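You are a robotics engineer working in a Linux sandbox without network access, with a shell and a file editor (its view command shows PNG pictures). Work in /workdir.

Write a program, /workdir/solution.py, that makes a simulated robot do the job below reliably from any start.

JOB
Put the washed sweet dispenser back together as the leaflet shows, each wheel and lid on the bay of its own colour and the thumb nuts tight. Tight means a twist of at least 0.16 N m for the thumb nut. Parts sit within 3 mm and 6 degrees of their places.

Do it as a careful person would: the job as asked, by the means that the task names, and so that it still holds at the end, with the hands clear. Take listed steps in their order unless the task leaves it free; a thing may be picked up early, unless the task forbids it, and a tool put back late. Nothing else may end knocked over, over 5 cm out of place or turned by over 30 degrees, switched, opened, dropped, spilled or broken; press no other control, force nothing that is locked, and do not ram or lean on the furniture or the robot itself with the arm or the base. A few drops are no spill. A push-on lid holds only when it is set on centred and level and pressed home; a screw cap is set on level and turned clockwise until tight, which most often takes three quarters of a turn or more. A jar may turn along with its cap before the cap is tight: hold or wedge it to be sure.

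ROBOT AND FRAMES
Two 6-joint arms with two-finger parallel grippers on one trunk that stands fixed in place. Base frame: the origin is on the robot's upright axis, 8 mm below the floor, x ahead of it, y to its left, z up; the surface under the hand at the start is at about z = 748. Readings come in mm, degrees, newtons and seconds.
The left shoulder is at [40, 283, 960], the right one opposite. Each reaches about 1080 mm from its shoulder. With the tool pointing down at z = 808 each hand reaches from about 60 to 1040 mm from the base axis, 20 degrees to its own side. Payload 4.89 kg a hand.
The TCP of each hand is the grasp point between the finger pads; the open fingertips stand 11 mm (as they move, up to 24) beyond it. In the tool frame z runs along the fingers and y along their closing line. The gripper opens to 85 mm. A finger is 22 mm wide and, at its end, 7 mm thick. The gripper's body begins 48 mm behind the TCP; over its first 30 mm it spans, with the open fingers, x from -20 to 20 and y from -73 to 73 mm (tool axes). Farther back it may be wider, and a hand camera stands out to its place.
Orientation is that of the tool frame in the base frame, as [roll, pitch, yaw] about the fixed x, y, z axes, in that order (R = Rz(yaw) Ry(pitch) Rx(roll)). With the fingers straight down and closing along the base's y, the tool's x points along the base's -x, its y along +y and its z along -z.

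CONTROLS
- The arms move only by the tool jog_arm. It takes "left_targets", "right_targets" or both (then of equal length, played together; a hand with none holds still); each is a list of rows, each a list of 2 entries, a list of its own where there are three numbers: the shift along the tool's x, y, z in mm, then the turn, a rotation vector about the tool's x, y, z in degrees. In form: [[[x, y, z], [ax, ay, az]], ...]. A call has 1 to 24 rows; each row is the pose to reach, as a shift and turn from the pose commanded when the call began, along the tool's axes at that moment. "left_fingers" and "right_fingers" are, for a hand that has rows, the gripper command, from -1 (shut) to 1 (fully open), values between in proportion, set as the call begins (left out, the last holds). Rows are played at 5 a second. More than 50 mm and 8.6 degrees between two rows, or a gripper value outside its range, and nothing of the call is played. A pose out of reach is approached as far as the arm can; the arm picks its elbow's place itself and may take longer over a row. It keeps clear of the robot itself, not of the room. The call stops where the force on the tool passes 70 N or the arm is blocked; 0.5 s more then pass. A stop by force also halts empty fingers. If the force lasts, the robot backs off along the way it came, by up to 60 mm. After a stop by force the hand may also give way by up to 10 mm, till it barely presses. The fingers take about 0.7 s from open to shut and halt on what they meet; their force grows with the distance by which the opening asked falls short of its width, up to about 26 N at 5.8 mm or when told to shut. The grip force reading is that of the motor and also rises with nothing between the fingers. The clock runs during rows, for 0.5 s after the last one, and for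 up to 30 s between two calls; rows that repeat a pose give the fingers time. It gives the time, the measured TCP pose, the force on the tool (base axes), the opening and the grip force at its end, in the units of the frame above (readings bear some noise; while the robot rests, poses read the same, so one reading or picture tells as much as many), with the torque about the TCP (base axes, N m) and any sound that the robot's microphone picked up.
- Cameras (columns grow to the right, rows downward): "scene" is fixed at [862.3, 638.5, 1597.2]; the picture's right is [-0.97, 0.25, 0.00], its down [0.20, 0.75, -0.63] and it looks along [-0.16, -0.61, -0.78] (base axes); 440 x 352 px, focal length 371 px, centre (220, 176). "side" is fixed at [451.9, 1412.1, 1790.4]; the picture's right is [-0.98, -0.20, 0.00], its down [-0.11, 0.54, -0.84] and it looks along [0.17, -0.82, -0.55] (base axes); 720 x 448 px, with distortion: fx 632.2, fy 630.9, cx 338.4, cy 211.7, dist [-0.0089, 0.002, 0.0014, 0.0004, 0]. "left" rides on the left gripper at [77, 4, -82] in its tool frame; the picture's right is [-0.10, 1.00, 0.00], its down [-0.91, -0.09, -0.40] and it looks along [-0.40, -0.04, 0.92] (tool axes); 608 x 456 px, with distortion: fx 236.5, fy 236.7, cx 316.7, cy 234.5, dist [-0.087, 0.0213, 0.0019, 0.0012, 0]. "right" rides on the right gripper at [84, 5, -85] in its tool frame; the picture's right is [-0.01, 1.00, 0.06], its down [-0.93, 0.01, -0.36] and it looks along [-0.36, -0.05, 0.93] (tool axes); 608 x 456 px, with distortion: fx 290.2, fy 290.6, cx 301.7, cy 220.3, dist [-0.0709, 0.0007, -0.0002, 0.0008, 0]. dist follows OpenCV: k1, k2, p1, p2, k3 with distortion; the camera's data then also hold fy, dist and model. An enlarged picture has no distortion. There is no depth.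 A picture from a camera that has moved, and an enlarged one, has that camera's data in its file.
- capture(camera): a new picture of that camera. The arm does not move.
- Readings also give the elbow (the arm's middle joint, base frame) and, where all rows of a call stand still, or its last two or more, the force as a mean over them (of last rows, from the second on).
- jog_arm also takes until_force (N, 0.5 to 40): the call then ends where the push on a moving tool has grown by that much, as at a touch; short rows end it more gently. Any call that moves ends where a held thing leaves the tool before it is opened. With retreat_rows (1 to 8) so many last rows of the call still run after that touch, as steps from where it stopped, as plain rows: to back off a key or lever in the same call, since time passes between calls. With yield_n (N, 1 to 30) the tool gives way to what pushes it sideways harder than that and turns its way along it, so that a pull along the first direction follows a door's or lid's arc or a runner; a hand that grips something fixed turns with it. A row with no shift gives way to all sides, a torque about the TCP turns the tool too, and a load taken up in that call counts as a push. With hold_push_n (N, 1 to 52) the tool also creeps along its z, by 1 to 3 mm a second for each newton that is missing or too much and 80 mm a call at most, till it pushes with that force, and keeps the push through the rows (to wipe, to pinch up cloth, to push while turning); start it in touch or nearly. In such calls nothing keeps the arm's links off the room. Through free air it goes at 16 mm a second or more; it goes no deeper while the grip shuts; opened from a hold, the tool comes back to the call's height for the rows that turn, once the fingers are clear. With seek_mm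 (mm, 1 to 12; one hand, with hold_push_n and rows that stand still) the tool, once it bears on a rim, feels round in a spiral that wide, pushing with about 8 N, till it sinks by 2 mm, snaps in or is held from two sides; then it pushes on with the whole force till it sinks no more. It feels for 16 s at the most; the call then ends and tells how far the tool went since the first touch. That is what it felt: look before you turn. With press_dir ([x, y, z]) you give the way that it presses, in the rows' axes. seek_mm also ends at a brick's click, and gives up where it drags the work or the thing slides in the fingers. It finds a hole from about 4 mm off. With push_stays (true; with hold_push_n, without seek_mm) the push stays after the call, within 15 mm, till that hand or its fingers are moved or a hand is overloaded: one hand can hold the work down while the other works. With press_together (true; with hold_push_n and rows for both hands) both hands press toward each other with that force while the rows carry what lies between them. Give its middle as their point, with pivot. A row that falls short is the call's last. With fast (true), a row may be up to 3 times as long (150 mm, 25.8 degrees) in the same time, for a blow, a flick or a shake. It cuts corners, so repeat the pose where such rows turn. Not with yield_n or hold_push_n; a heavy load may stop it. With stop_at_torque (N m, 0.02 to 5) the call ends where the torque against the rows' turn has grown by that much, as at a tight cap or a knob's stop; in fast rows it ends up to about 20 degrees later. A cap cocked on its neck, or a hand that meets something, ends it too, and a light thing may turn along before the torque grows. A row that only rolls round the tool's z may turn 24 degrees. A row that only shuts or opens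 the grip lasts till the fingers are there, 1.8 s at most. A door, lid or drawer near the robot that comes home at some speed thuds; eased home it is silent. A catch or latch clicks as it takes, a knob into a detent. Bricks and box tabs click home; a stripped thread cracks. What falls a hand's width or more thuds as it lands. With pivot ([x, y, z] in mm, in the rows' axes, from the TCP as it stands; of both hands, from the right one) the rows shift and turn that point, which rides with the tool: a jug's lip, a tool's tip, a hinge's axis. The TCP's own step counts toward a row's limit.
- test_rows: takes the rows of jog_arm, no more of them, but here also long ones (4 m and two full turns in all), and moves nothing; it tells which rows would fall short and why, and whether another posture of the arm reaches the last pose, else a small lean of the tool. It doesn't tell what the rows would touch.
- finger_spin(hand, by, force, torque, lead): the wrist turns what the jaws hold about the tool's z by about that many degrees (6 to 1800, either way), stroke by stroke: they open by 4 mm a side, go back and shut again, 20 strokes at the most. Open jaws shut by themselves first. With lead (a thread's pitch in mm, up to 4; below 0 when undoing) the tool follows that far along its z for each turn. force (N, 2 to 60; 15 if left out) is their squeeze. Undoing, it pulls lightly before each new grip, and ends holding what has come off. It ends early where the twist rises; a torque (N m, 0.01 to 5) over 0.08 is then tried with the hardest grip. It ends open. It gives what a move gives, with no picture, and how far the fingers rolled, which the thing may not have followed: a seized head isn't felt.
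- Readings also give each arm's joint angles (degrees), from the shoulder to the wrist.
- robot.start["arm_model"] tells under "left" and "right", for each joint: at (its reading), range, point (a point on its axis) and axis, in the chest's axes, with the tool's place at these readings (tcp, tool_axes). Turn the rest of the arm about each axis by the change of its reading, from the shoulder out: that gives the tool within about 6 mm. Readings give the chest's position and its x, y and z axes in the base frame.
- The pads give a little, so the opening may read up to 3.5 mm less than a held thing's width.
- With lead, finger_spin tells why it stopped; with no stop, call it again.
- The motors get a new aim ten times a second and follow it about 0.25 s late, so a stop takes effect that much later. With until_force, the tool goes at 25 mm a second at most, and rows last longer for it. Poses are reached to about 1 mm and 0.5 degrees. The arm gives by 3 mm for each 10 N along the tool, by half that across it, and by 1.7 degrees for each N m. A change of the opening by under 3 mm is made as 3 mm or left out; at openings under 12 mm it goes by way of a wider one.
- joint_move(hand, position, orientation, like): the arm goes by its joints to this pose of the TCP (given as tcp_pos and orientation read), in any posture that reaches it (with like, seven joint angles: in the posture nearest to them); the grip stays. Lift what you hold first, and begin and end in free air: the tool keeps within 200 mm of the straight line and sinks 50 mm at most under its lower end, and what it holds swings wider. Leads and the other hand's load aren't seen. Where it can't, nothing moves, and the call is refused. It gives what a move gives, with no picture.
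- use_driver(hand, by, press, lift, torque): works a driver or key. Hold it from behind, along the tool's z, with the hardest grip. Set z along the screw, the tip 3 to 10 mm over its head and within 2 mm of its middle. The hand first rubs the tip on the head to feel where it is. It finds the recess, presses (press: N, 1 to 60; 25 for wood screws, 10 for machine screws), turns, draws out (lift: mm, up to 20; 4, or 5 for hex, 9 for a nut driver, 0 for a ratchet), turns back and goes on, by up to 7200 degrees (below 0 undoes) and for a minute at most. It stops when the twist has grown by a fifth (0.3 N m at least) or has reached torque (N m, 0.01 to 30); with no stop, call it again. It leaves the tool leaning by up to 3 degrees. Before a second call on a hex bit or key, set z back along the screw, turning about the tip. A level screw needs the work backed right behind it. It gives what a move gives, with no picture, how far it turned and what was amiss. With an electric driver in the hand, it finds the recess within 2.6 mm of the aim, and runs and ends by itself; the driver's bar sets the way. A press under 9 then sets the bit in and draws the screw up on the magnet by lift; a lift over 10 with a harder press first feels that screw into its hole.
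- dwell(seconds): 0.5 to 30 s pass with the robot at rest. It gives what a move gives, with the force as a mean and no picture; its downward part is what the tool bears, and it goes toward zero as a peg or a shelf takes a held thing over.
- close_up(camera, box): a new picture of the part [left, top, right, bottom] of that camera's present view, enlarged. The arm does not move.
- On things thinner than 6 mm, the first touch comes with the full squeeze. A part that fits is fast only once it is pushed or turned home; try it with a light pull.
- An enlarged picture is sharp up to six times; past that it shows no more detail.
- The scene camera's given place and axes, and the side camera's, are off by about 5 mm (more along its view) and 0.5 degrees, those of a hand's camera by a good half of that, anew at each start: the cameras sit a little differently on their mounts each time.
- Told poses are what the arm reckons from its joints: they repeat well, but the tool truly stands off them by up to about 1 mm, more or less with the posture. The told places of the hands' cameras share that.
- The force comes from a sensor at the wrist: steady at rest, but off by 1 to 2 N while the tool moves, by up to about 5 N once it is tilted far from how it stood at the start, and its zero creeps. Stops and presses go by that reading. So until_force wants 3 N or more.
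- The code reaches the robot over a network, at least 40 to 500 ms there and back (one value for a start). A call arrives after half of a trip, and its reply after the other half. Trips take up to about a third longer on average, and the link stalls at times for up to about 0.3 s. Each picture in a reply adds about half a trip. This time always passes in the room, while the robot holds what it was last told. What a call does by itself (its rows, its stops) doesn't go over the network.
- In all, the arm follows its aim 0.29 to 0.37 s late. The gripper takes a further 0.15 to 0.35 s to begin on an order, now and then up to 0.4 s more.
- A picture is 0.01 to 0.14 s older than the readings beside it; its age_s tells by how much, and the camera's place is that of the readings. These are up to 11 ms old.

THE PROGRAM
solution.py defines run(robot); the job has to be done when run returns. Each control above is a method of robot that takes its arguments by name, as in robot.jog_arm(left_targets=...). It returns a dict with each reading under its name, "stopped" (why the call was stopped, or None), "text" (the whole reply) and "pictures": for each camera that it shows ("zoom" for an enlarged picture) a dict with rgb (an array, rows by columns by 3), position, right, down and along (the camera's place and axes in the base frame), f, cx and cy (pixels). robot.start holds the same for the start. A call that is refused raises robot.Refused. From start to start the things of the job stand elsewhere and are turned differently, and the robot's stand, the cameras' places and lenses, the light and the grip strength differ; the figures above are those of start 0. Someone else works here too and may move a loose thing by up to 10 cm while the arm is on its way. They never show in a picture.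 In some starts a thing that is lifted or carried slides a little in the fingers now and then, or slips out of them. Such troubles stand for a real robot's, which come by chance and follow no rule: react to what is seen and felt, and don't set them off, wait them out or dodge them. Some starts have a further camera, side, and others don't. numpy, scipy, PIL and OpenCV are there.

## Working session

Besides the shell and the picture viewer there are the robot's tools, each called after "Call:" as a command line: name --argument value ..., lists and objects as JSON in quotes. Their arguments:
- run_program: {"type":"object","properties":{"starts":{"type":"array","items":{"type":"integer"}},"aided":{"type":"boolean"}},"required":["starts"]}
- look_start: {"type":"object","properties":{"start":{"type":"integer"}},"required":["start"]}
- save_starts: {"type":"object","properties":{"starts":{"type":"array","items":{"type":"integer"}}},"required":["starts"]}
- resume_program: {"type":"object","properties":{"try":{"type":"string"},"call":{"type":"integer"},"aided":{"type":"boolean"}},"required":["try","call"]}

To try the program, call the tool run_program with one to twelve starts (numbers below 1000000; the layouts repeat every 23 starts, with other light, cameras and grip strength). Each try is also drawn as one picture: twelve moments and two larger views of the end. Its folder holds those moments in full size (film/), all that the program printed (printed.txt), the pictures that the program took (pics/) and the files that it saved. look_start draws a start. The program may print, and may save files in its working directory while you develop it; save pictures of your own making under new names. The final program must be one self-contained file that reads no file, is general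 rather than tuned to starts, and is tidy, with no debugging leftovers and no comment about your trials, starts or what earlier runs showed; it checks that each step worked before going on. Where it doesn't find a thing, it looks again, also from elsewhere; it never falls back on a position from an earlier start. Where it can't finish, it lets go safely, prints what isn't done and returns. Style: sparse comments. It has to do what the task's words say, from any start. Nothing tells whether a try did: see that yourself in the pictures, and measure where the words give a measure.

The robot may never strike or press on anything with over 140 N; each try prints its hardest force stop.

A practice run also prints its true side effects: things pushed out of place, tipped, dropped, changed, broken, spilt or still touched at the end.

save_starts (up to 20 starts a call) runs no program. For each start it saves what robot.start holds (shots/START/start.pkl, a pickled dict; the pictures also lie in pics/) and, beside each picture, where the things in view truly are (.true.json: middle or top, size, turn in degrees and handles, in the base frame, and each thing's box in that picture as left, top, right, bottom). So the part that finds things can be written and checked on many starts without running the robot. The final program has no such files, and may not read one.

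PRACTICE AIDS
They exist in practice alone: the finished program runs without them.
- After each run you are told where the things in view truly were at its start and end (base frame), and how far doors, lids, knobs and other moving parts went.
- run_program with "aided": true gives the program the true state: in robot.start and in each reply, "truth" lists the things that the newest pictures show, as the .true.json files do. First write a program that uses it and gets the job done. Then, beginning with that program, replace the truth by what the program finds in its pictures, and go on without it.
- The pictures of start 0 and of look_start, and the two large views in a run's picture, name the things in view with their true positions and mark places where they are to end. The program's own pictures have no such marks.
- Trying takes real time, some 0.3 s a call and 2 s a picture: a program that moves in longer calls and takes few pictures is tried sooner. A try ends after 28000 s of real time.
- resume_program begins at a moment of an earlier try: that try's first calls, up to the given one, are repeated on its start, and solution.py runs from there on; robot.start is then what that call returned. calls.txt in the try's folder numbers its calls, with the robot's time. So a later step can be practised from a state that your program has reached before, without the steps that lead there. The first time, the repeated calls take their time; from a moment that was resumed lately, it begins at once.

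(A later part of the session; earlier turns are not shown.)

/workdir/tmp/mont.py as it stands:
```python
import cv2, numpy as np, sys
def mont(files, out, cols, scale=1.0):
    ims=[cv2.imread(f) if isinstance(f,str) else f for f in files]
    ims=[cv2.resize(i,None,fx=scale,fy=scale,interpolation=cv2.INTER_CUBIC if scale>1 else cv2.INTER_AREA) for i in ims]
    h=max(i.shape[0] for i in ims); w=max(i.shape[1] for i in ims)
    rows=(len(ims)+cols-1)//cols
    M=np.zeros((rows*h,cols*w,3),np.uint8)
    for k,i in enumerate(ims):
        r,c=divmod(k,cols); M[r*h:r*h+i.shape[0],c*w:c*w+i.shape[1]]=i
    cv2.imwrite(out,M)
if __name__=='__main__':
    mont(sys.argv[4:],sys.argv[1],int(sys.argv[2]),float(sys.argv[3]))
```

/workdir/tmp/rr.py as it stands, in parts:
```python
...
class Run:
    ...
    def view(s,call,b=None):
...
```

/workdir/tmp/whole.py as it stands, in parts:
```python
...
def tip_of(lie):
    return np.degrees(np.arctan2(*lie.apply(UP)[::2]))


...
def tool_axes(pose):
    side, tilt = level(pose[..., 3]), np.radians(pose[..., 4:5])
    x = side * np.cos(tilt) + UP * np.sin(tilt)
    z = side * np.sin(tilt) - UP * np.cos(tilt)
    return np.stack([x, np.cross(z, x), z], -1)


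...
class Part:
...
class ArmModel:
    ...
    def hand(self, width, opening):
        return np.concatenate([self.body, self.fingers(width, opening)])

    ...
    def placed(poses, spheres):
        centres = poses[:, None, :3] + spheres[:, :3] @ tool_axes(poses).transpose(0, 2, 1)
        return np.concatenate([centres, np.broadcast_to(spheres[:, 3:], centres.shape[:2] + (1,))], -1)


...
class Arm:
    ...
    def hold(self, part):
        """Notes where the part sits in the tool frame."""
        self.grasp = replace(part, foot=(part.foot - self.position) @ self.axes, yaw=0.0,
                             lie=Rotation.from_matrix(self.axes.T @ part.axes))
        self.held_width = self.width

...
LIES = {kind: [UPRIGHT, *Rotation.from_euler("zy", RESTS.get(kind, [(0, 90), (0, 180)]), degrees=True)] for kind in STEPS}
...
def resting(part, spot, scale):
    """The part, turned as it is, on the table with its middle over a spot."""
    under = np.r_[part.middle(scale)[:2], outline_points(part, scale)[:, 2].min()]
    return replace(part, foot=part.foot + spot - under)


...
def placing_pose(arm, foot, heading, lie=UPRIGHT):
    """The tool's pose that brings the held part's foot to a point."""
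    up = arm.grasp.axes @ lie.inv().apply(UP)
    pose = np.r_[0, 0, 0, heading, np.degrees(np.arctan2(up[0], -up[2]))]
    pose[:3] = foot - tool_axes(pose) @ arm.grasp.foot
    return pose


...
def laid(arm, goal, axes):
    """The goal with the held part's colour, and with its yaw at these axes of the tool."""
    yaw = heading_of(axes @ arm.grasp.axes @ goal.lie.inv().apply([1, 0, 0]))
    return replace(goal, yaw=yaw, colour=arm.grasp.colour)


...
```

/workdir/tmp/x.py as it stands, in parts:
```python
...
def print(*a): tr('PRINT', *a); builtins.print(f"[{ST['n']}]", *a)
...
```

```bash
cd /workdir && for f in tmp/x_trace.py tmp/x_tip.py tmp/rr.py tmp/ed.py tmp/t1.py tmp/t2.py tmp/t3.py tmp/t_plan.py tmp/mk_resume.py; do echo "### $f"; cat $f; done; ls runs | tail -30; nproc
```

```text
### tmp/x_trace.py


# ---- dev tracing
import time, re, pickle, traceback, builtins
np.set_printoptions(suppress=True, linewidth=200, precision=1)
YAW = "yaw"; TR = open('trace.txt', 'w'); ST = dict(n=0, t=0, truth=None, bench=None); REC = []
def tr(*a): builtins.print(f"[{ST['n']} {ST['t']:.0f}s]", *a, file=TR, flush=True)
def print(*a): tr('PRINT', *a); builtins.print(f"[{ST['n']}]", *a)
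USUAL = ('time_s', 'tcp_pos', 'orientation', 'contact_force', 'mean force', 'wrist_torque', 'width', 'gripper_force', 'joint angles', 'elbow', 'chest', 'truth', 'picture', 'joints allow')
class Spy:
    def __init__(s, r): s.r, s.start, s.Refused = r, r.start, r.Refused
    def __getattr__(s, name):
        def call(**kw):
            ST['n'] += 1
            rep = getattr(s.r, name)(**kw); ST['t'] = rep.get('time_s', ST['t'])
            if rep.get('truth') and name == 'close_up': ST['truth'] = rep['truth']
            odd = [l for l in rep.get('text', '').split('\n') if l.strip() and not any(u in l.split(':')[0] for u in USUAL)]
            if name != 'close_up':
                side = kw.get('hand') or ('left' if 'left_targets' in kw else 'right')
                if odd or 'until_force' in kw or name != 'jog_arm' or side + '_fingers' in kw:
                    tr('  ', name, side[0], np.array(rep[side + '_tcp_pos']), 'F', np.array(rep[side + '_contact_force']), 'w', rep[side + '_width'], ' | '.join(odd)[:330])
            return rep
        return call
def near_truth(p, scale):
    T = ST['truth']
    if not T: return ''
    T = T['things'] if isinstance(T, dict) else T
    t = min(T, key=lambda t: np.linalg.norm(np.array(t['centre']) - p.middle(scale)))
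    d = p.middle(scale) - t['centre']
    return f"err {d} tilt {t.get('tilt')} dyaw {wrap(p.yaw - t[YAW] - 90, 360 if p.fallen else 30):.1f}" if np.linalg.norm(d) < 25 else ''
def spy(name, before=None, after=None, owner=None):
    f = getattr(owner, name) if owner else globals()[name]
    def g(*a, **k):
        if before: before(*a, **k)
        r = f(*a, **k)
        if after: after(r, *a, **k)
        return r
    setattr(owner, name, g) if owner else globals().__setitem__(name, g)
def flat(p): return dict(kind=p.kind, foot=p.foot.copy(), yaw=p.yaw, colour=p.colour, score=p.score, bay=p.bay, lie=p.lie)
def state(b):
    fr = lambda f: f and (f.origin, f.yaw, f.scale)
    return dict(parts=[flat(p) for p in b.parts], base=fr(b.base), mat=fr(b.mat), leaflet=fr(b.leaflet), clutter=b.clutter, colours=b.colours, more=dict(doubts=[], inspected=set(b.inspected), tight=set(b.tight)),
                arms={a.side: (a.slip, fr(a.base), a.pose, a.width) for a in b.arms})
def on_move(b, m):
    REC.append(('move', ST['n'], state(b)))
    tr(f"MOVE {m.part.kind} {m.part.colour} {m.part.foot} -> {m.goal and (m.goal.bay, m.goal.foot.round().tolist())} {m.arm.side} grip {m.grip} cost {m.cost:.0f}")
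spy('carry_out', on_move)
def on_hand(r, view, part, scale, axes):
    REC.append(('hand', ST['n'], flat(part), flat(r), scale, axes, np.packbits(view.hidden), view.origin, view.axes))
    tr('  in hand', part.kind, f'{r.score:.2f}', (r.middle(scale) - part.middle(scale)) @ axes, Rotation.from_matrix(axes.T @ r.axes @ part.axes.T @ axes).as_rotvec(degrees=True), near_truth(r, scale))
spy('find_in_hand', after=on_hand)
def on_settle(r, view, part, scale, reach, *a):
    if reach > 3.5: tr('  seen', part.kind, f'{r.score:.2f}', r.foot - part.foot, near_truth(r, scale))
spy('settle_on', after=on_settle)
def on_lower(r, b, arm, goal, *a):
    h = arm.held(); tr('  down', goal.kind, (h.foot - goal.foot) @ turned(b.base.yaw))
spy('lower', after=on_lower)
def on_survey(r, b, *a, **k):
    ST['bench'] = b; REC.append(('survey', ST['n'], state(b)))
    tr('SURVEY', len(b.parts), b.base, f'leaflet {b.leaflet.scale:.2f}', ' '.join(f"{p.kind[0]}{p.score:.2f}" for p in b.parts if p.bay is None))
spy('survey', after=on_survey, owner=Bench)
spy('zoom', after=lambda r, a, *k: REC.append(('zoom', ST['n'], a.side, a.pose.copy(), a.width)), owner=Arm)
plain_run = run
def run(robot):
    REC.append(('start', 0, {k: ({c: {a: b for a, b in p.items() if a != 'rgb'} for c, p in v.items()} if k == 'pictures' else v) for k, v in robot.start.items()}))
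    try: (resumed if 'resumed' in globals() else plain_run)(Spy(robot))
    except Exception: print(traceback.format_exc()[-700:])
    finally:
        tr('cpu', time.process_time()); pickle.dump(REC, open('rec.pkl', 'wb')); b = ST['bench']
        if b: builtins.print('rods', [b.base.at([ROD_X, bay_y(i), 0])[:2].round().tolist() for i in range(3)], 'yaw', round(wrap(b.base.yaw - 90)), 'z', [round(seat_of(k, 0, b.base).middle(b.scale)[2]) for k in STEPS])
def on_exam(r, b, arm, spot, kinds):
    REC.append(('exam', ST['n'], spot, kinds, ST['truth']))
    tr('  EXAM', spot, kinds, [(p.kind, round(tip_of(p.lie)), round(p.yaw), f'{p.score:.2f}', near_truth(p, b.scale)) for p in r])
spy('examine', after=on_exam, owner=Bench)
### tmp/x_tip.py
def tip_over(b, kind, lies):
    parts = sorted([p for p in b.parts if p.kind == kind and not p.fallen and p.bay is None], key=lambda p: min(np.linalg.norm(p.foot - a.model.shoulder) for a in b.arms))
    global better_lie
    for k, lie in enumerate(lies):
        moves = []
        for part in parts:
            for arm in b.arms:
                room = b.obstacles(arm, part, alone=True)
                side = lie.as_matrix()[1, 1] < 0.5
                for turn in range(0, 1 if part.fallen or kind == 'spout' else 360, 120 if kind == 'wheel' else 30):
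                    p = replace(part, yaw=part.yaw + turn)
                    if side:
                        s = 90 * np.sign(lie.as_matrix()[1, 0]); p = replace(p, yaw=p.yaw - s, lie=Rotation.from_euler('z', s, degrees=True))
                    g = turning_grips(p, lie, b.scale)
                    cost = pose_costs(arm.model, room, on_part(p, g.grip), arm.model.hand(g.width, g.opening), g.hover) + g.cost
                    moves += [replace(g, cost=cost[i], arm=arm, grip=g.grip[i]) for i in np.argsort(cost)[:1]]
        m = cheapest(moves)
        if np.isinf(m.cost): return print('cannot tip', kind, tip_of(lie))
        plain = better_lie
        if lies[k + 1:]: better_lie = lambda p: lies[k + 1]
        try: carry_out(b, m)
        finally: better_lie = plain
        parts = b.parts[-1:]
        REC.append(('tipped', ST['n'], flat(parts[0]))); tr('TIPPED', kind, round(tip_of(lie)), round(parts[0].yaw))
        b.examine(m.arm, np.r_[parts[0].middle(b.scale)[:2], b.table], {kind})
plain_assemble = assemble
def assemble(b):
    if not ST.get('tipped'):
        ST['tipped'] = 1
        for kind, order in (('hopper', [1, 2]), ('hopper', [1]), ('cup', [1, 2]), ('cup', [1]), ('spout', [1, 5]), ('spout', [3]), ('spout', [2]), ('wheel', [1]), ('lid', [1, 2]), ('nut', [1, 2]), ('nut', [1])):
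            try: tip_over(b, kind, [LIES[kind][i] for i in order])
            except Trouble as e: print('tip', kind, e); back_off(b); b.survey()
        b.parts = [p for p in b.parts if not p.fallen]
        REC.append(('move', ST['n'], state(b))); tr('ALL TIPPED')
        raise Trouble('tipped')
    plain_assemble(b)
### tmp/rr.py
# offline access to a recorded run
from fake import *
import re,os
class Run:
    def __init__(s,name):
        s.dir=f'/workdir/runs/{name}'; s.n=int(name.split('start')[1]); s.rec=pickle.load(open(s.dir+'/rec.pkl','rb'))
        calls=[int(l.split()[0]) for l in open(s.dir+'/calls.txt') if 'close_up' in l]
        pics=sorted(glob.glob(s.dir+'/pics/*_zoom.png'),key=lambda f:int(os.path.basename(f).split('_')[0]))
        s.pics=dict(zip(calls[-len(pics):],pics))
        st=[r[2] for r in s.rec if r[0]=='start']; s.start=st[0] if st else pickle.load(open(f'/workdir/shots/{s.n}/start.pkl','rb'))
        s.zooms={r[1]:r[2:] for r in s.rec if r[0]=='zoom'}
        s.w=[(int(m[1]),m[2],float(m[3])) for l in open(s.dir+'/trace.txt') if (m:=re.match(r'\[(\d+) \d+s\] +jog_arm (\w).* w ([\d.]+)',l))]
    def bench(s,call):
        S=[r for r in s.rec if r[0] in('move','survey') and r[1]<=call] or [r for r in s.rec if r[0]=='survey'][:1]; S=S[-1][2]
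        r=Fake.__new__(Fake); r.start=s.start; r.r={k:v for k,v in s.start.items() if k!='pictures'}; r.t=r.calls=0
        b=Bench.__new__(Bench); b.robot,b.rng=r,np.random.default_rng(0); b.arms=[Arm(r,x) for x in('right','left')]
        b.parts=[Part(**p) for p in S['parts']]; b.clutter,b.colours,b.surveyed,b.busy,b.room_views=S['clutter'],S['colours'],True,None,[]
        b.base,b.mat,b.leaflet=(Frame(*S[k]) for k in('base','mat','leaflet')); b.__dict__.update(S.get('more',{}))
        for a in b.arms:
            a.slip,base,pose,w=S['arms'][a.side]; a.base=Frame(*base); s.put(a,pose,w)
        return b
    def put(s,a,pose,w):
        r=a.robot.r; r[a.side+'_tcp_pos']=pose[:3]; r[a.side+'_orientation']=Rotation.from_matrix(tool_axes(pose)).as_euler('xyz',degrees=True); r[a.side+'_width']=w; a.read(r)
    def view(s,call,b=None):
        b=b or s.bench(call); f=s.pics[call]; p=json.load(open(f[:-3]+'json')); p['rgb']=cv2.imread(f)[...,::-1].copy()
        if call in s.zooms: side,pose,w=s.zooms[call][:3]; a=b.arms[side[0]=='l']
        else:
            _,side,w=[x for x in s.w if x[0]<call][-1]; a=b.arms[side=='l']
            K=('right','down','along'); ax=np.stack([p[k] for k in K],1)@np.stack([a.mount[k] for k in K],1).T
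            pose=np.r_[p['position']-ax@a.eye,heading_of(ax[:,1])+90,np.degrees(np.arctan2(ax[2,0],-ax[2,2]))]
        s.put(a,pose,w); a.robot.close_up=lambda camera,box: dict(pictures=dict(zoom=p)); b.busy=a
        return b,a,a.zoom(a.position,50)
def show(v,parts,scale,im=None,col=(255,0,255)):
    im=bright(v.rgb,.7).copy() if im is None else im
    for p in parts:
        e=part_edges(p,v.origin,scale,3.0)[0]@p.axes.T; draw(v,v.project(p.foot+e),col,im)
        cv2.putText(im,f'{p.kind[0]}{p.score:.2f}',tuple(v.project(p.foot).astype(int).tolist()),0,.45,(0,0,255),1)
    return im
### tmp/ed.py
def sub(f,a,b):
    f=f if '/' in f else [g for g in __import__('glob').glob('/workdir/src/*.py') if g.split('/')[-1][0]==f][0]
    s=open(f).read(); assert s.count(a)==1,(f,a,s.count(a)); open(f,'w').write(s.replace(a,b))
def between(f,a,b):
    import glob
    s=open([g for g in glob.glob('/workdir/src/*.py') if g.split('/')[-1][0]==f][0]).read(); return s[s.index(a):s.index(b,s.index(a)) if b else None]
### tmp/t1.py
from rr import *
ims=[]
for name in ('021_start3','021_start2','021_start10'):
    R=Run(name); C=sorted(R.pics)
    for r in R.rec:
        if r[0]!='tipped': continue
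        p=Part(**r[2]); cs=[c for c in C if c>r[1]][:3]; b=R.bench(r[1]); V=[R.view(c,b)[2] for c in cs]; s=b.scale
        spot=np.r_[p.middle(s)[:2],b.table]; spots=spot+grid(*[np.arange(-24,25,3.)]*2,[0])
        H=[('true',fit_part(V[0],p,s))]
        if looks_alike(p)==360: H.append(('flip',spun(H[0][1],180,s)))
        H+=[(round(tip_of(l)),q) for l in LIES[p.kind] for q in sightings(V[0],p.kind,l,s,spots,1)]
        print(name[9:],r[1],p.kind,round(tip_of(p.lie)),' '.join(f"{n}:"+'/'.join(f'{100*fit_part(v,q,s).score:.0f}' for v in V) for n,q in H))
        if p.kind=='hopper' and len(ims)<18: ims+=[bright(v.rgb,.8) for v in V]
mont(ims,'a.png',6,.36)
### tmp/t2.py
from rr import *
rng=np.random.default_rng(0)
for name in sys.argv[1:]:
    R=Run(name); C=sorted(R.pics)
    for r in R.rec:
        if r[0]!='tipped': continue
        p=Part(**r[2]); cs=[c for c in C if c>r[1]][:3]; b=R.bench(r[1]); v=R.view(cs[0],b)[2]; s=b.scale
        spot=np.r_[p.middle(s)[:2]+rng.uniform(-8,8,2),b.table]; t=time.time()
        q=settle_on(v,resting(Part(p.kind,spot,rng.uniform(0,5),lie=p.lie),spot,s),s,21)
        print(name[9:],r[1],p.kind,round(tip_of(p.lie)),f'{q.score:.2f}',(q.middle(s)-p.middle(s)).round()[:2],round(wrap(q.yaw-p.yaw,looks_alike(p))),colour_suits(p.kind,face_colours(v,q,s)),f'{time.time()-t:.1f}s')
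### tmp/t3.py
from t_plan import *
stub(); whole.ST={'n':0}; whole.REC=[]; whole.tr=print; whole.flat=whole.state=lambda p:0; Bench.examine=lambda *a:[]; Bench.survey=Bench.inspect=lambda *a:0
exec(open('tmp/x_tip.py').read(),whole.__dict__)
ALL=[0]; co=whole.carry_out
def c2(b,m):
    b.robot.hold=m.width; t=time.time(); print(m.part.kind,m.grip,end=""); co(b,m); ALL[0]=list(b.parts); print(f"   {m.part.kind} {tip_of(m.part.lie):.0f}->{tip_of(m.lie):.0f} {m.goal and m.goal.bay} {m.arm.side} {m.grip} cost {m.cost:.0f} end tilt {m.arm.pose[4]:.0f} {time.time()-t:.0f}s")
whole.carry_out=c2
for s in map(int,sys.argv[1:]):
    r,b=setup(s)
    try: whole.assemble(b)
    except Trouble as e: print(e)
    b.parts=ALL[0]; whole.assemble(b)
### tmp/t_plan.py
from fake import *
import whole
cal=pickle.load(open('tmp/cal.pkl','rb')); rooms=pickle.load(open('tmp/rooms2.pkl','rb')); D=pickle.load(open('tmp/det.pkl','rb'))
def setup(s):
    r=Fake(s); b=Bench(r); T=truth(s); tz=np.mean([p.foot[2] for p in T]); hs=np.mean([p.score for p in T if p.kind=='hopper'])/90
    if s in rooms:
        b.base,b.mat,b.leaflet=[Frame(*f) for f in rooms[s]]; L=runlog(s); side,sv=L['survey']; V=[View(p,cal[s,side][1],h) for p,h in sv]
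        T=[t for t in T if t.kind!='nut']+[p for p in distinct([Part(*f[1:]) for f in D[s]],b.scale) if p.kind=='nut'][:3]
        b.clutter=find_clutter(V,b.mat,T)
    else:
        o=r.start['pictures']['scene']['position']; d=b.base.origin+15*UP-o
        b.base=Frame(o+d*(tz+15-o[2])/d[2]-15*UP,b.base.yaw,hs); b.clutter=[((-300,370,0),(-30,1500,70)),((-30,400,0),(300,1500,70))]
        b.mat.origin[2]=b.leaflet.origin[2]=tz
    for p in T: p.foot[2]=b.table
    for a in b.arms: a.base=b.base
    b.parts=T; b.surveyed=True
    for k in ('wheel','lid'):
        for p,c in zip([p for p in T if p.kind==k],COLOURS):
            m=[f[4] for f in D.get(s,[]) if f[1]==k and np.linalg.norm(f[2]-p.foot)<5]; p.colour=m[0] if m else c
    return r,b
def stub():
    whole.settle_on=lambda v,p,*a: replace(p,score=1); whole.look_in_hand=lambda a: None; Bench.check_around=lambda *a: None; Arm.zoom=lambda *a: None
    whole.sink=lambda arm,*way: arm.line(raised(way[-1],5)); whole.catch_thread=lambda *a: True; whole.tighten=lambda *a: True
if __name__=='__main__':
  stub()
  for s in map(int,sys.argv[1:] or range(20)):
    r,b=setup(s); t=time.time(); out=[]
    for k in STEPS:
        for n in range(9):
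            bays=b.open_bays(k)
            if not bays or not any(p.kind==k and p.bay is None for p in b.parts): break
            try: m=next_move(b,k)
            except Trouble as e: out.append('FAIL-'+k); break
            out.append(f"{m.part.kind[0]}{'!'+str(m.grip[3]) if m.goal is None else '*' if m.goal.bay is None else m.goal.bay}{m.arm.side[0].upper()}{m.grip[4]:.0f}:{m.cost:.0f}")
            r.hold=m.width; t0=time.time()
            try: carry_out(b,m)
            except Trouble as e: out.append('FAIL:'+str(e)); back_off(b)
            if time.time()-t0>4: out.append(f'({time.time()-t0:.0f}s)')
    print(s,round(time.time()-t),' '.join(out),flush=True)
### tmp/mk_resume.py
# usage: mk_resume.py RUNDIR CALL body.py   (body defines go(bench, robot); default: carry on with the job)
import sys,pickle,base64,subprocess,re,zlib
run,call=sys.argv[1],int(sys.argv[2])
R=pickle.load(open(f'/workdir/runs/{run}/rec.pkl','rb'))
st=[r[2] for r in R if r[0]=='start' and 'arm_model' in r[2]]
if st: st=st[0]
else:
    st=pickle.load(open(f"/workdir/shots/{run.split('start')[1]}/start.pkl",'rb'))
    st={k: ({c: {a: b for a, b in p.items() if a != 'rgb'} for c, p in v.items()} if k == 'pictures' else v) for k, v in st.items()}
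st.pop('truth',None)
rec=[r for r in R if r[0] in('move','survey') and r[1]<=call][-1]; print('state of',rec[:2])
blob=base64.b64encode(zlib.compress(pickle.dumps((st,rec[2])))).decode()
body=open(sys.argv[3]).read() if len(sys.argv)>3 else '''def go(b, robot):
    try: return assemble(b)
    except Trouble as e: print('resumed:', e)
    Bench.__init__ = lambda s, r: s.__dict__.update(b.__dict__); plain_run(robot)
'''
open('/workdir/tmp/x_resume.py','w').write(open('/workdir/tmp/x_trace.py').read()+f'''
import base64, zlib
def resumed(robot):
    st, S = pickle.loads(zlib.decompress(base64.b64decode("{blob}")))
    REC[0] = ('start', 0, st); ST['n'] = {call}
    now = robot.start; robot.start = st
    b = Bench.__new__(Bench); b.robot, b.rng = robot, np.random.default_rng(0)
    b.arms = [Arm(robot, s) for s in ('right', 'left')]
    b.parts = [Part(**p) for p in S['parts']]; b.clutter, b.colours, b.surveyed, b.busy, b.room_views = S['clutter'], S['colours'], True, None, []
    b.base, b.mat, b.leaflet = (Frame(*S[k]) for k in ('base', 'mat', 'leaflet')); b.__dict__.update(S.get('more', dict(doubts=[], inspected=set(STEPS[:5]), tight=set())))
    for a in b.arms:
        a.read(now); a.slip, a.base = S['arms'][a.side][0], Frame(*S['arms'][a.side][1])
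    b.busy = min(b.arms, key=lambda a: a.position[2]); ST['bench'] = b
    go(b, robot)
'''+body)
subprocess.run(['/workdir/build.sh','tmp/x_resume.py'])
009_start3
009_start7
010_start3
011_start7
012_start3
013_start10
013_start3
013_start7
014_start10
014_start11
014_start13
014_start2
014_start3
014_start7
015_start2
016_start2
017_start2
018_start2
019_start2
020_start0
020_start1
020_start13
020_start14
020_start3
020_start4
020_start5
020_start7
021_start10
021_start2
021_start3
2
```

```bash
cd /workdir && cat tmp/fake.py; for s in 3 10; do echo "== $s"; grep -n "PRINT" runs/021_start$s/trace.txt | head -5; n=$(grep -n "PRINT" runs/021_start$s/trace.txt | grep "no room" | head -1 | cut -d: -f1); sed -n "$((n-14)),$((n+1))p" runs/021_start$s/trace.txt | cut -c1-220; done
```

```text
# kinematic stand-in for the robot: checks planning and call limits offline
from src import *
class Fake:
    class Refused(Exception): pass
    def __init__(s,start):
        s.start=pickle.load(open(f'/workdir/shots/{start}/start.pkl','rb')); s.r={k:v for k,v in s.start.items() if k!='pictures'}; s.t=0; s.calls=0
    def jog_arm(s,**kw):
        for side in ('left','right'):
            rows=kw.get(side+'_targets')
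            if rows is None: continue
            assert len(rows)<=24
            p=np.array(s.r[side+'_tcp_pos']); R=Rotation.from_euler('xyz',s.r[side+'_orientation'],degrees=True)
            last=(np.zeros(3),Rotation.identity())
            for sh,rv in rows:
                q=Rotation.from_rotvec(rv,degrees=True)
                assert np.linalg.norm(sh-last[0])<=50 and np.degrees((last[1].inv()*q).magnitude())<=8.6,(sh,rv,last)
                last=(np.array(sh),q)
            s.r[side+'_tcp_pos']=p+R.apply(last[0]); s.r[side+'_orientation']=(R*last[1]).as_euler('xyz',degrees=True)
            if side+'_fingers' in kw: s.r[side+'_width']=(kw[side+'_fingers']+1)*42.5 or getattr(s,'hold',0)
            s.t+=len(rows)/5+0.8; s.calls+=1
        return dict(s.r)
    def close_up(s,camera,box):
        return dict(pictures=dict(zoom=dict(s.start['pictures'][camera])))
== 3
105:[237 611s] PRINT tip spout there is no room to set a part down
137:[416 1123s] PRINT tip spout there is no room to set a part down
162:[591 1634s] PRINT cannot tip spout -89.99999999999999
223:[697 1874s] PRINT tip lid there is no room to set a part down
270:[912 2489s] PRINT tip nut there is no room to set a part down
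[211 545s]   in hand spout 0.58 [-1.4  0.   3. ] [-0. -0. -0.] err [-3.7  1.  -0.8] tilt 0 dyaw 0.5
[214 556s]   in hand spout 0.65 [ 0.6 -0.  -1. ] [0.  0.2 0. ] err [-0.2 -0.1  4.5] tilt 90 dyaw 76.2
[218 566s]    jog_arm l [ 462.5 -531.6  770. ] F [2.7 1.3 6. ] w 21.6 
[218 566s]   down spout [-0.6 -0.3 -1.5]
[219 568s]    jog_arm l [ 462.3 -531.4  767. ] F [3.5 1.2 0. ] w 31.2 
[220 571s] TIPPED spout 90 90
[226 581s]   EXAM [ 463.1 -545.1  734.9] {'spout'} [('spout', 90, 91, '0.82', 'err [-0.4  0.6  5.5] tilt 90 dyaw 0.6')]
[226 581s] MOVE spout None [ 463.1 -561.3  758.5] -> None right grip [ 2.   0.  10.3  0.  48. ] cost 4
[229 598s]    jog_arm r [ 464.2 -558.5  833. ] F [-0.3  1.4  0.4] w 37.9 
[231 602s]    jog_arm r [ 463.7 -559.4  807.7] F [-0.8  0.4  0.1] w 37.9 
[232 602s]   seen spout 0.74 [0.  0.6 0. ] err [0.2 0.5 5.5] tilt 90 dyaw -0.3
[233 606s]    jog_arm r [ 463.1 -558.3  769. ] F [-1.   0.7  0.8] w 37.9 
[234 608s]    jog_arm r [ 463.1 -558.3  769. ] F [-0.9  0.7  1.1] w 21.6 
[237 611s]   in hand spout 0.42 [-2.6  0.   1.9] [-0.   0.4 -0. ] err [-0.3 -0.1  2.6] tilt 90 dyaw 171.8
[237 611s] PRINT tip spout there is no room to set a part down
[238 611s]   in hand spout 0.41 [-0.1 -0.   0.2] [0. 0. 0.] err [-0.3 -0.   2.4] tilt 90 dyaw 139.0
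== 10
160:[292 667s] PRINT tip spout there is no room to set a part down
187:[495 1244s] PRINT tip spout the spout is not where it was
206:[690 1843s] PRINT cannot tip spout -89.99999999999999
375:[957 2419s] PRINT tip nut there is no room to set a part down
468:[1085 2652s] PRINT Setback: there is no room to set a part down.
[268 611s]   in hand spout 0.70 [ 0.5 -0.   0.4] [ 0.   0.5 -0. ] err [ 0.8 -5.4 -0.2] tilt 0 dyaw 0.5
[271 620s]   in hand spout 0.72 [-0.5 -0.   0.5] [ 0.  -0.3  0. ] err [ 0.2 -0.4  4.9] tilt 90 dyaw -17.3
[274 629s]    jog_arm l [ 391.  -207.3  775.4] F [ 2.   1.3 -1.4] w 20.5 stopped in row 11 (left hand): the force on the tool changed by as much as was asked; the commanded pose now lies on the row's line, as far along a
[274 629s]   down spout [-0.2  0.7 -0.2]
[275 630s]    jog_arm l [ 391.  -207.2  775.4] F [ 1.9  1.3 -1.9] w 30.4 
[276 633s] TIPPED spout 90 170
[283 650s]   EXAM [ 404.  -210.   741.4] {'spout'} [('spout', 90, 171, '0.73', 'err [ 0.1 -0.4  6. ] tilt 90 dyaw -0.3')]
[283 650s] MOVE spout None [ 419.4 -212.6  764. ] -> None left grip [  5.1   0.   13.  180.  -30. ] cost 5
[284 654s]    jog_arm l [ 414.2 -211.4  840.9] F [-0.8 -0.7  0.1] w 36.3 
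[286 659s]    jog_arm l [ 415.  -212.3  812.2] F [-1.2 -0.7  0.5] w 36.3 
[287 659s]   seen spout 0.54 [ 1.2 -0.3  0. ] err [ 1.3 -0.9  6. ] tilt 90 dyaw -1.9
[288 662s]    jog_arm l [ 415.4 -211.4  777.2] F [-0.4  0.1  0.5] w 36.3 
[289 664s]    jog_arm l [ 415.4 -211.4  777.2] F [-0.6  0.3  0.1] w 20.7 
[292 667s]   in hand spout 0.45 [ 2.6  0.  -0.3] [-0.   5.5  0. ] err [ 3.2 -0.8  4.9] tilt 90 dyaw -48.7
[292 667s] PRINT tip spout there is no room to set a part down
[293 667s]   in hand spout 0.42 [-0.2 -0.  -0.2] [-0.  -3.4  0. ] err [ 3.1 -0.7  5.2] tilt 90 dyaw -175.9
```

```bash
cd /workdir && grep -h -B3 -A3 "left the tool" runs/020_start{1,4,5}/trace.txt runs/014_*/trace.txt runs/021_*/trace.txt | cut -c1-260 | head -90
```

```text
[309 766s]   seen hopper 0.46 [ 0.2 -0.8  0. ] err [ 0.5  0.3 -0.2] tilt 0 dyaw -4.2
[310 769s]    jog_arm r [ 454.3 -351.5  827. ] F [-0.7  0.7  0.1] w 74.1 
[311 771s]    jog_arm r [ 454.4 -351.6  827.2] F [-0.3  0.8  0.2] w 57.7 
[314 776s]    jog_arm r [ 454.1 -351.6 1047.5] F [-1.   0.2  0.1] w 46.8 heard: thud | stopped in row 6 (right hand): the held thing left the tool; the commanded pose is now the measured one
[314 776s] PRINT Setback: the right arm was stopped: stopped in row 6 (right hand): the held thing left the tool; the commanded pose is now the measured one.
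[388 918s] SURVEY 17 Frame(origin=array([ 688.9, -187.5,  743.5]), yaw=np.float64(269.9866992467023), scale=np.float64(0.9598251748427978)) leaflet 1.09 h0.70 l0.94 h0.54 l0.91 l0.88 n0.95 n0.94 n0.92
[388 918s] MOVE hopper None [ 899.1 -355.2  743.5] -> (1, [689.0, -261.0, 847.0]) right grip [  0.7  -0.6  83.5 140.    6. ] cost 1
[389 936s]    jog_arm r [ 917.3 -376.5  937.6] F [-1.1 -0.1 -1.1] w 73.5 
--
[228 628s]   seen hopper 0.65 [-0.4 -0.4  0. ] err [-0.3 -0.6 -0.2] tilt 0 dyaw 6.7
[229 632s]    jog_arm l [1007.2  205.1  830.5] F [ 0.1  0.  -0.6] w 72.4 
[230 634s]    jog_arm l [1007.2  205.2  830.8] F [-0.2  0.2 -0.4] w 56.0 
[232 638s]    jog_arm l [1005.9  203.8  930.5] F [-0.1  0.  -1.2] w 45.2 heard: thud | stopped in row 8 (left hand): the held thing left the tool; the commanded pose is now the measured one
[232 638s] PRINT Setback: a part has left the fingers.
[307 822s] SURVEY 17 Frame(origin=array([775.1,  -3.9, 747. ]), yaw=np.float64(332.399572935401), scale=np.float64(0.9266060738583449)) leaflet 1.10 h0.57 l0.93 l0.90 l0.89 n0.95 n0.95 n0.91
[307 822s] MOVE hopper None [1041.   -24.3  747. ] -> (0, [877.0, 37.0, 847.0]) left grip [ -4.9   5.9  81.2 310.   54. ] cost 16
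--
[265 647s]   seen wheel 0.92 [-0.7 -0.   0. ] err [-0.3 -0.   0.3] tilt 0 dyaw -0.2
[266 650s]    jog_arm r [ 726.6 -203.9  759.2] F [ 0.3  0.5 -1.3] w 72.4 
[267 652s]    jog_arm r [ 726.5 -203.9  759.3] F [ 0.4  0.5 -1.3] w 55.6 
[269 656s]    jog_arm r [ 726.1 -204.8  837.5] F [-0.2  1.2 -2.1] w 2.0 stopped in row 7 (right hand): the held thing left the tool; the commanded pose is now the measured one
[269 656s] PRINT Setback: a part has left the fingers.
[312 737s] SURVEY 18 Frame(origin=array([700.6,  -9. , 734.5]), yaw=np.float64(296.9730142424122), scale=np.float64(0.9205648463144662)) leaflet 1.11 h0.70 h0.67 h0.65 w0.92 l0.95 l0.94 l0.93 n0.96 n0.94 n0.88
[312 737s] MOVE wheel red [ 730.7 -200.9  734.5] -> (0, [806.0, -34.0, 815.0]) left grip [ -2.6   7.2  23.2 290.   54. ] cost 16
--
[407 1016s]   seen lid 0.86 [-0.6 -0.   0. ] err [ 0.4 -0.   0.7] tilt 0 dyaw 11.7
[408 1019s]    jog_arm l [431.3 -98.8 762.5] F [ 0.2 -0.3  0.5] w 73.2 
[409 1021s]    jog_arm l [431.3 -98.8 762.7] F [-0.2  0.1  0.4] w 55.2 
[411 1024s]    jog_arm l [431.4 -99.5 863.2] F [ 0.  -0.4  0. ] w 44.4 stopped in row 8 (left hand): the held thing left the tool; the commanded pose is now the measured one
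[411 1024s] PRINT Setback: a part has left the fingers.
[429 1062s] SURVEY 18 Frame(origin=array([700.6,  -9. , 734.5]), yaw=np.float64(296.9730142424122), scale=np.float64(0.9205648463144662)) leaflet 1.11 l0.93 l0.85 n0.85 n0.85 n0.76
[429 1062s] MOVE lid green [ 498.  -202.1  734.5] -> (2, [659.0, -110.0, 910.0]) right grip [  0.5  -0.9  28.3 120.    6. ] cost 2
--
[467 1148s]   seen nut 0.85 [-0.5  0.   0. ] 
[468 1150s]    jog_arm r [526.1  13.6 760.9] F [-0.8 -0.5 -0.6] w 44.4 
[469 1152s]    jog_arm r [526.   13.6 760.9] F [-0.7 -0.2 -0.6] w 27.2 
[471 1156s]    jog_arm r [525.8  13.6 860.8] F [-0.3  0.  -0.6] w 0.0 heard: thud | stopped in row 8 (right hand): the held thing left the tool; the commanded pose is now the measured one
[471 1156s] PRINT Setback: a part has left the fingers.
[472 1159s]    jog_arm r [ 480.6  -49.1 1101. ] F [-0.2 -0.6 -1.2] w 0.0 heard: thud, thud, thud
[543 1285s] SURVEY 17 Frame(origin=array([700.6,  -9. , 734.5]), yaw=np.float64(296.9730142424122), scale=np.float64(0.9205648463144662)) leaflet 1.11 n0.96 n0.86
--
[267 632s]    jog_arm r [ 968.6 -128.3  828.1] F [ 0.  -0.4 -0.3] w 76.8 right joints allow a turn about the tool's z of: [180.0, -160.0]
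[268 634s]    jog_arm r [ 968.4 -128.2  828.1] F [ 0.1 -0.6 -0.3] w 60.5 right joints allow a turn about the tool's z of: [180.0, -160.0]
[269 635s]    jog_arm r [ 968.6 -127.4  828.3] F [-0.2 -0.8  0.1] w 60.5 right joints allow a turn about the tool's z of: [180.0, -160.0]
[270 637s]    jog_arm r [ 968.2 -129.2  899.1] F [-0.1 -0.1 -0.9] w 7.2 right joints allow a turn about the tool's z of: [180.0, -160.0] | stopped in row 6 (right hand): the held thing left the tool; the commanded pose is now the measured one
[270 637s] PRINT Looking again: the hopper is not in the fingers.
[271 639s]    jog_arm r [ 968.3 -129.1  898.9] F [-0.7 -0.2 -0.8] w 16.8 right joints allow a turn about the tool's z of: [180.0, -160.0]
[272 640s]    jog_arm r [ 968.3 -129.1  898.9] F [-0.7 -0.1 -0.7] w 16.8 right joints allow a turn about the tool's z of: [180.0, -160.0]
```

```bash
cd /workdir && cat tmp/src.py | head -60; cat > tmp/t4.py <<'E'
from rr import *
for name in ('021_start3','021_start10','021_start2'):
    R=Run(name); seen=0
    calls=[int(l[1:].split()[0]) for l in open(R.dir+'/trace.txt') if 'no room to set' in l][:6]
    for c in calls:
        h=[r for r in R.rec if r[0]=='hand' and r[1]<=c][-1]
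        b,a,v=R.view(h[1]); a.hold(Part(**h[3])); k=a.grasp.kind
        out=[]
        for lie in LIES[k]:
            model=Part(k,np.zeros(3),lie=lie); m=laid(a,model,tool_axes(placing_pose(a,model.foot,180,lie)))
            g=resting(m,np.r_[600,a.model.shoulder[1],b.table],b.scale); p=placing_pose(a,g.foot,180,lie)
            sp=a.model.placed(p[None],a.model.hand(a.width,a.width+16))[0]; gap=sp[:,2]-sp[:,3]-b.table; n=len(a.model.body)
            if abs(p[4])<75: out.append(f'{tip_of(lie):.0f}: tilt {p[4]:.0f} body {gap[:n].min():.1f} fing {gap[n:].min():.1f}')
        print(name,c,k,' | '.join(out))
E
cd tmp && python3 t4.py
```

```text
import sys,pickle,json,time,glob; sys.path.insert(0,'/workdir/tmp')
_files=sorted(glob.glob('/workdir/src/[a-z]_*.py'))
open('/workdir/tmp/whole.py','w').write(''.join(open(f).read() for f in _files))
from whole import *
from mont import mont
np.set_printoptions(suppress=True,linewidth=200,precision=2)
def draw(view,uv,col=(255,0,255),im=None,k=1):
    if im is None: im=cv2.resize(view.rgb[...,::-1],None,fx=k,fy=k,interpolation=cv2.INTER_CUBIC)
    for p in np.reshape(uv,(-1,2)):
        if abs(p).max()<5000: cv2.circle(im,tuple((((p+.5)*k-.5)*8).round().astype(int).tolist()),8,col,-1,cv2.LINE_AA,3)
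    return im
NAMES={'catch cup':'cup','spout':'spout','portion wheel':'wheel','hopper':'hopper','hopper lid':'lid','thumb nut':'nut'}
def truth(s):
    T={}
    for f in glob.glob(f'/workdir/shots/{s%23}/pics/*.true.json'):
        for t in json.load(open(f))['things']: T[(t['name'],tuple(t['centre']))]=t
    out=[]
    for t in T.values():
        k=NAMES[t['name']]; foot=np.array(t['centre'][:2]+t['foot_top_z'][:1]); yaw=t['yaw']
        if k=='spout': yaw+=90; foot=foot-5.5*level(np.array(yaw))
        out.append(Part(k,foot,yaw,score=t['size'][2]))
    return out
def runlog(s,run='008'): return pickle.load(open(f'/workdir/runs/{run}_start{s}/log.pkl','rb'))
S12=[0,1,2,3,4,5,7,9,10,11,13,17]
def unpack(pk,slip):
    p,h=pk; p=dict(p); p['rgb']=cv2.imdecode(p['rgb'],1); return View(p,slip,cv2.imdecode(h,0))
def bright(rgb,g=.6): return (255*(rgb[...,::-1]/255.)**g).astype('u1')
021_start3 237 spout 90: tilt 48 body 52.0 fing 19.3 | -174: tilt -48 body 5.4 fing 7.8
021_start3 416 spout 0: tilt 42 body 50.1 fing 7.5 | -90: tilt 42 body 62.2 fing 20.0 | 90: tilt -48 body 5.3 fing 7.6
021_start3 697 lid 90: tilt 42 body 63.1 fing 22.2 | 180: tilt -48 body 3.7 fing 9.1
021_start3 912 nut 90: tilt -24 body 60.0 fing 8.9 | 180: tilt 66 body 4.4 fing 8.6
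021_start3 1226 nut 0: tilt 44 body 50.1 fing 10.9 | 90: tilt -46 body 14.1 fing 9.5
021_start3 1356 nut 0: tilt 44 body 49.8 fing 10.8 | 90: tilt -46 body 14.4 fing 9.5
021_start10 292 spout 90: tilt -35 body 48.5 fing 16.0 | -174: tilt 61 body 13.0 fing 5.7
021_start10 957 nut 0: tilt -29 body 56.6 fing 10.3 | 90: tilt 61 body 17.4 fing 10.9
021_start10 1085 nut 0: tilt -29 body 56.7 fing 9.9 | 90: tilt 61 body 16.9 fing 10.8
021_start10 1175 nut 0: tilt -29 body 57.3 fing 9.9 | 90: tilt 61 body 16.3 fing 10.8
021_start10 1265 nut 0: tilt -28 body 58.0 fing 10.1 | 90: tilt 62 body 16.1 fing 11.0Traceback (most recent call last):
  File "/workdir/tmp/t4.py", line 7, in <module>
    b,a,v=R.view(h[1]); a.hold(Part(**h[3])); k=a.grasp.kind
          ~~~~~~^^^^^^
  File "/workdir/tmp/rr.py", line 25, in view
    b=b or s.bench(call); f=s.pics[call]; p=json.load(open(f[:-3]+'json')); p['rgb']=cv2.imread(f)[...,::-1].copy()
                            ~~~~~~^^^^^^
KeyError: 1308
```

```bash
cd /workdir && awk -F'[][ ]' '$2>=1205 && $2<=1240' runs/021_start3/trace.txt | cut -c1-250 | head -50; echo; awk -F'[][ ]' '$2>=855 && $2<=880' runs/021_start10/trace.txt | cut -c1-250 | head -40
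```

```text
[1205 3131s]    jog_arm l [ 457.8 -420.1  885.6] F [ 2.9  1.3 -3. ] w 30.4 left hand out of reach, approached as far as the arm can: row 1 (row 1: the arm would meet the other arm; short by 8.0 mm and 0.0 degrees)
[1206 3131s]   in hand nut 0.74 [-0.1 -0.   0. ] [ 0. -0. -0.] 
[1207 3133s]    jog_arm l [ 457.8 -420.1  885.6] F [ 2.8  0.9 -2.5] w 30.4 left hand out of reach, approached as far as the arm can: row 1 (row 1: the arm would meet the other arm; short by 5.0 mm and 3.0 degrees)
[1208 3134s]    jog_arm l [ 457.8 -420.1  885.6] F [ 2.9  1.4 -2.6] w 30.4 left hand out of reach, approached as far as the arm can: row 1 (row 1: the arm would meet the other arm; short by 5.0 mm and 3.0 degrees)
[1209 3135s]    jog_arm l [ 457.8 -420.1  885.6] F [ 2.7  1.2 -2.7] w 30.4 left hand out of reach, approached as far as the arm can: row 1 (row 1: the arm would meet the other arm; short by 5.0 mm and 3.0 degrees)
[1210 3136s]    jog_arm l [ 457.8 -420.1  885.6] F [ 2.9  1.3 -2.8] w 30.4 left hand out of reach, approached as far as the arm can: row 1 (row 1: the arm would meet the other arm; short by 8.0 mm and 3.0 degrees)
[1211 3137s]    jog_arm l [ 457.8 -420.1  885.6] F [ 2.4  1.2 -2.9] w 30.4 left hand out of reach, approached as far as the arm can: row 2 (row 2: the arm would meet the other arm; short by 10.0 mm and 0.0 degrees)
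[1212 3138s]    jog_arm l [ 457.8 -420.1  885.6] F [ 2.9  1.2 -2.8] w 30.4 left hand out of reach, approached as far as the arm can: row 1 (row 1: the arm would meet the other arm; short by 8.0 mm and 0.0 degrees)
[1213 3138s]   in hand nut 0.75 [ 0. -0. -0.] [-0.  0.  0.] 
[1214 3140s]    jog_arm l [ 457.8 -420.1  885.6] F [ 2.8  1.1 -3. ] w 30.4 left hand out of reach, approached as far as the arm can: row 1 (row 1: the arm would meet the other arm; short by 5.0 mm and 3.0 degrees)
[1215 3141s]    jog_arm l [ 457.8 -420.1  885.6] F [ 2.9  0.8 -2.8] w 30.4 left hand out of reach, approached as far as the arm can: row 1 (row 1: the arm would meet the other arm; short by 5.0 mm and 3.0 degrees)
[1216 3142s]    jog_arm l [ 457.8 -420.1  885.6] F [ 2.8  1.4 -2.5] w 30.4 left hand out of reach, approached as far as the arm can: row 1 (row 1: the arm would meet the other arm; short by 5.0 mm and 3.0 degrees)
[1217 3143s]    jog_arm l [ 457.8 -420.1  885.6] F [ 2.9  1.2 -2.9] w 30.4 left hand out of reach, approached as far as the arm can: row 1 (row 1: the arm would meet the other arm; short by 8.0 mm and 3.0 degrees)
[1218 3144s]    jog_arm l [ 457.7 -420.1  885.6] F [ 2.8  1.  -3.1] w 30.4 left hand out of reach, approached as far as the arm can: row 2 (row 2: the arm would meet the other arm; short by 10.0 mm and 0.0 degrees)
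[1219 3146s]    jog_arm l [ 457.8 -420.1  885.6] F [ 3.   1.2 -2.8] w 30.4 left hand out of reach, approached as far as the arm can: row 1 (row 1: the arm would meet the other arm; short by 8.0 mm and 0.0 degrees)
[1220 3146s]   in hand nut 0.74 [ 0.  0. -0.] [-0. -0. -0.] 
[1221 3147s]    jog_arm l [ 457.8 -420.1  885.6] F [ 2.8  1.2 -2.9] w 30.4 left hand out of reach, approached as far as the arm can: row 1 (row 1: the arm would meet the other arm; short by 5.0 mm and 3.0 degrees)
[1222 3148s]    jog_arm l [ 457.8 -420.1  885.6] F [ 2.7  1.1 -3.1] w 30.4 left hand out of reach, approached as far as the arm can: row 1 (row 1: the arm would meet the other arm; short by 5.0 mm and 3.0 degrees)
[1223 3150s]    jog_arm l [ 457.8 -420.1  885.6] F [ 2.7  1.2 -2.8] w 30.4 left hand out of reach, approached as far as the arm can: row 1 (row 1: the arm would meet the other arm; short by 5.0 mm and 3.0 degrees)
[1224 3150s]    jog_arm l [ 457.8 -420.1  885.6] F [ 3.   1.3 -2.7] w 30.4 left hand out of reach, approached as far as the arm can: row 1 (row 1: the arm would meet the other arm; short by 8.0 mm and 3.0 degrees)
[1225 3152s]    jog_arm l [ 457.8 -420.1  885.6] F [ 2.7  1.3 -2.6] w 30.4 left hand out of reach, approached as far as the arm can: row 2 (row 2: the arm would meet the other arm; short by 10.0 mm and 0.0 degrees)
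[1226 3153s]    jog_arm l [ 457.7 -420.1  885.6] F [ 3.   1.3 -2.6] w 30.4 left hand out of reach, approached as far as the arm can: row 1 (row 1: the arm would meet the other arm; short by 8.0 mm and 0.0 degrees)
[1226 3153s] PRINT tip nut there is no room to set a part down
[1227 3153s]   in hand nut 0.75 [-0.1  0.   0.1] [-0.  0.  0.] 
[1228 3155s]    jog_arm l [ 457.8 -420.1  885.6] F [ 3.2  0.9 -2.8] w 30.4 left hand out of reach, approached as far as the arm can: row 1 (row 1: the arm would meet the other arm; short by 15.0 mm and 3.0 degrees)
[1229 3155s]   in hand nut 0.75 [ 0.1 -0.  -0.1] [ 0.  0. -0.] 
[1230 3157s]    jog_arm l [ 457.8 -420.1  885.6] F [ 2.8  1.2 -3.2] w 30.4 left hand out of reach, approached as far as the arm can: row 1 (row 1: the arm would meet the other arm; short by 9.0 mm and 2.0 degrees)
[1231 3158s]    jog_arm l [ 457.8 -420.1  885.6] F [ 3.2  1.3 -2.6] w 30.4 left hand out of reach, approached as far as the arm can: row 1 (row 1: the arm would meet the other arm; short by 9.0 mm and 2.0 degrees)
[1232 3159s]    jog_arm l [ 457.8 -420.1  885.6] F [ 3.   1.2 -2.8] w 30.4 left hand out of reach, approached as far as the arm can: row 1 (row 1: the arm would meet the other arm; short by 9.0 mm and 2.0 degrees)
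[1233 3160s]    jog_arm l [ 457.8 -420.1  885.6] F [ 2.9  1.3 -2.6] w 30.4 left hand out of reach, approached as far as the arm can: row 1 (row 1: the arm would meet the other arm; short by 10.0 mm and 1.0 degrees)
[1234 3161s]    jog_arm l [ 457.8 -420.1  885.6] F [ 2.9  1.1 -2.7] w 30.4 left hand out of reach, approached as far as the arm can: row 2 (row 2: the arm would meet the other arm; short by 10.0 mm and 0.0 degrees)
[1235 3162s]    jog_arm l [ 457.8 -420.1  885.6] F [ 2.8  0.9 -3.1] w 30.4 left hand out of reach, approached as far as the arm can: row 1 (row 1: the arm would meet the other arm; short by 8.0 mm and 0.0 degrees)
[1236 3162s]   in hand nut 0.75 [0. 0. 0.] [ 0.   0.1 -0. ] 
[1237 3164s]    jog_arm l [ 457.8 -420.1  885.6] F [ 2.8  1.3 -2.5] w 30.4 left hand out of reach, approached as far as the arm can: row 1 (row 1: the arm would meet the other arm; short by 9.0 mm and 2.0 degrees)
[1238 3165s]    jog_arm l [ 457.8 -420.1  885.6] F [ 3.   1.3 -2.7] w 30.4 left hand out of reach, approached as far as the arm can: row 1 (row 1: the arm would meet the other arm; short by 9.0 mm and 2.0 degrees)
[1239 3166s]    jog_arm l [ 457.8 -420.1  885.6] F [ 2.8  1.3 -3. ] w 30.4 left hand out of reach, approached as far as the arm can: row 1 (row 1: the arm would meet the other arm; short by 9.0 mm and 2.0 degrees)
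[1240 3167s]    jog_arm l [ 457.8 -420.1  885.6] F [ 2.7  1.1 -2.7] w 30.4 left hand out of reach, approached as far as the arm can: row 1 (row 1: the arm would meet the other arm; short by 10.0 mm and 1.0 degrees)

[855 2232s] TIPPED nut 180 90
[861 2246s]   EXAM [571.4 122.4 741.4] {'nut'} [('nut', 180, 8, '0.67', 'err [-0.2  0.   0.3] tilt 180 dyaw -15.2')]
[861 2246s] MOVE nut None [506.3  78.8 741.4] -> None left grip [ -9.9   0.   29.  180.  -30. ] cost 6
[862 2252s]    jog_arm l [506.5  89.6 833.8] F [ 0.6  0.5 -0.2] w 44.4 
[864 2257s]    jog_arm l [505.7  88.6 794. ] F [ 0.4 -0.1  0.2] w 44.4 
[865 2257s]   seen nut 0.70 [0.4 1.7 0. ] 
[866 2260s]    jog_arm l [507.2  90.4 770.3] F [0.8 0.9 0. ] w 44.4 
[867 2262s]    jog_arm l [507.2  90.3 770.3] F [0.1 0.5 2.3] w 29.2 
[870 2265s]   in hand nut 0.76 [-1.  -0.   2.1] [-0.  -0.6 -0. ] 
[872 2275s]    jog_arm l [ 406.4 -248.3  868.3] F [ 1.4  1.  -2.4] w 29.2 left hand out of reach, approached as far as the arm can: row 5 (row 5: the arm would meet the other arm; short by 14.0 mm and 5.0 degrees)
[873 2275s]   in hand nut 0.76 [-0.2 -0.   0.1] [-0.   0.3  0. ] 
[874 2276s]    jog_arm l [ 406.5 -248.2  868.4] F [ 1.4  0.9 -2.3] w 29.2 left hand out of reach, approached as far as the arm can: row 1 (row 1: the arm would meet the other arm; short by 10.0 mm and 3.0 degrees)
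[875 2277s]    jog_arm l [ 406.5 -248.2  868.4] F [ 1.3  0.9 -2.3] w 29.2 left hand out of reach, approached as far as the arm can: row 1 (row 1: the arm would meet the other arm; short by 10.0 mm and 3.0 degrees)
[876 2278s]    jog_arm l [ 406.5 -248.2  868.4] F [ 1.4  0.9 -2.3] w 29.2 left hand out of reach, approached as far as the arm can: row 1 (row 1: the arm would meet the other arm; short by 10.0 mm and 3.0 degrees)
[877 2279s]    jog_arm l [ 406.5 -248.2  868.4] F [ 1.4  0.9 -2.4] w 29.2 left hand out of reach, approached as far as the arm can: row 1 (row 1: the arm would meet the other arm; short by 9.0 mm and 1.0 degrees)
[878 2281s]    jog_arm l [ 405.7 -248.9  867.5] F [ 1.5  1.1 -2.2] w 29.2 left hand out of reach, approached as far as the arm can: row 2 (row 2: the arm would meet the other arm; short by 8.0 mm and 0.0 degrees)
[879 2282s]    jog_arm l [ 405.9 -248.8  867.7] F [ 1.7  1.3 -2.2] w 29.2 
[880 2282s]   in hand nut 0.80 [-0.1 -0.   0.1] [-0.   0.1  0. ] 
```

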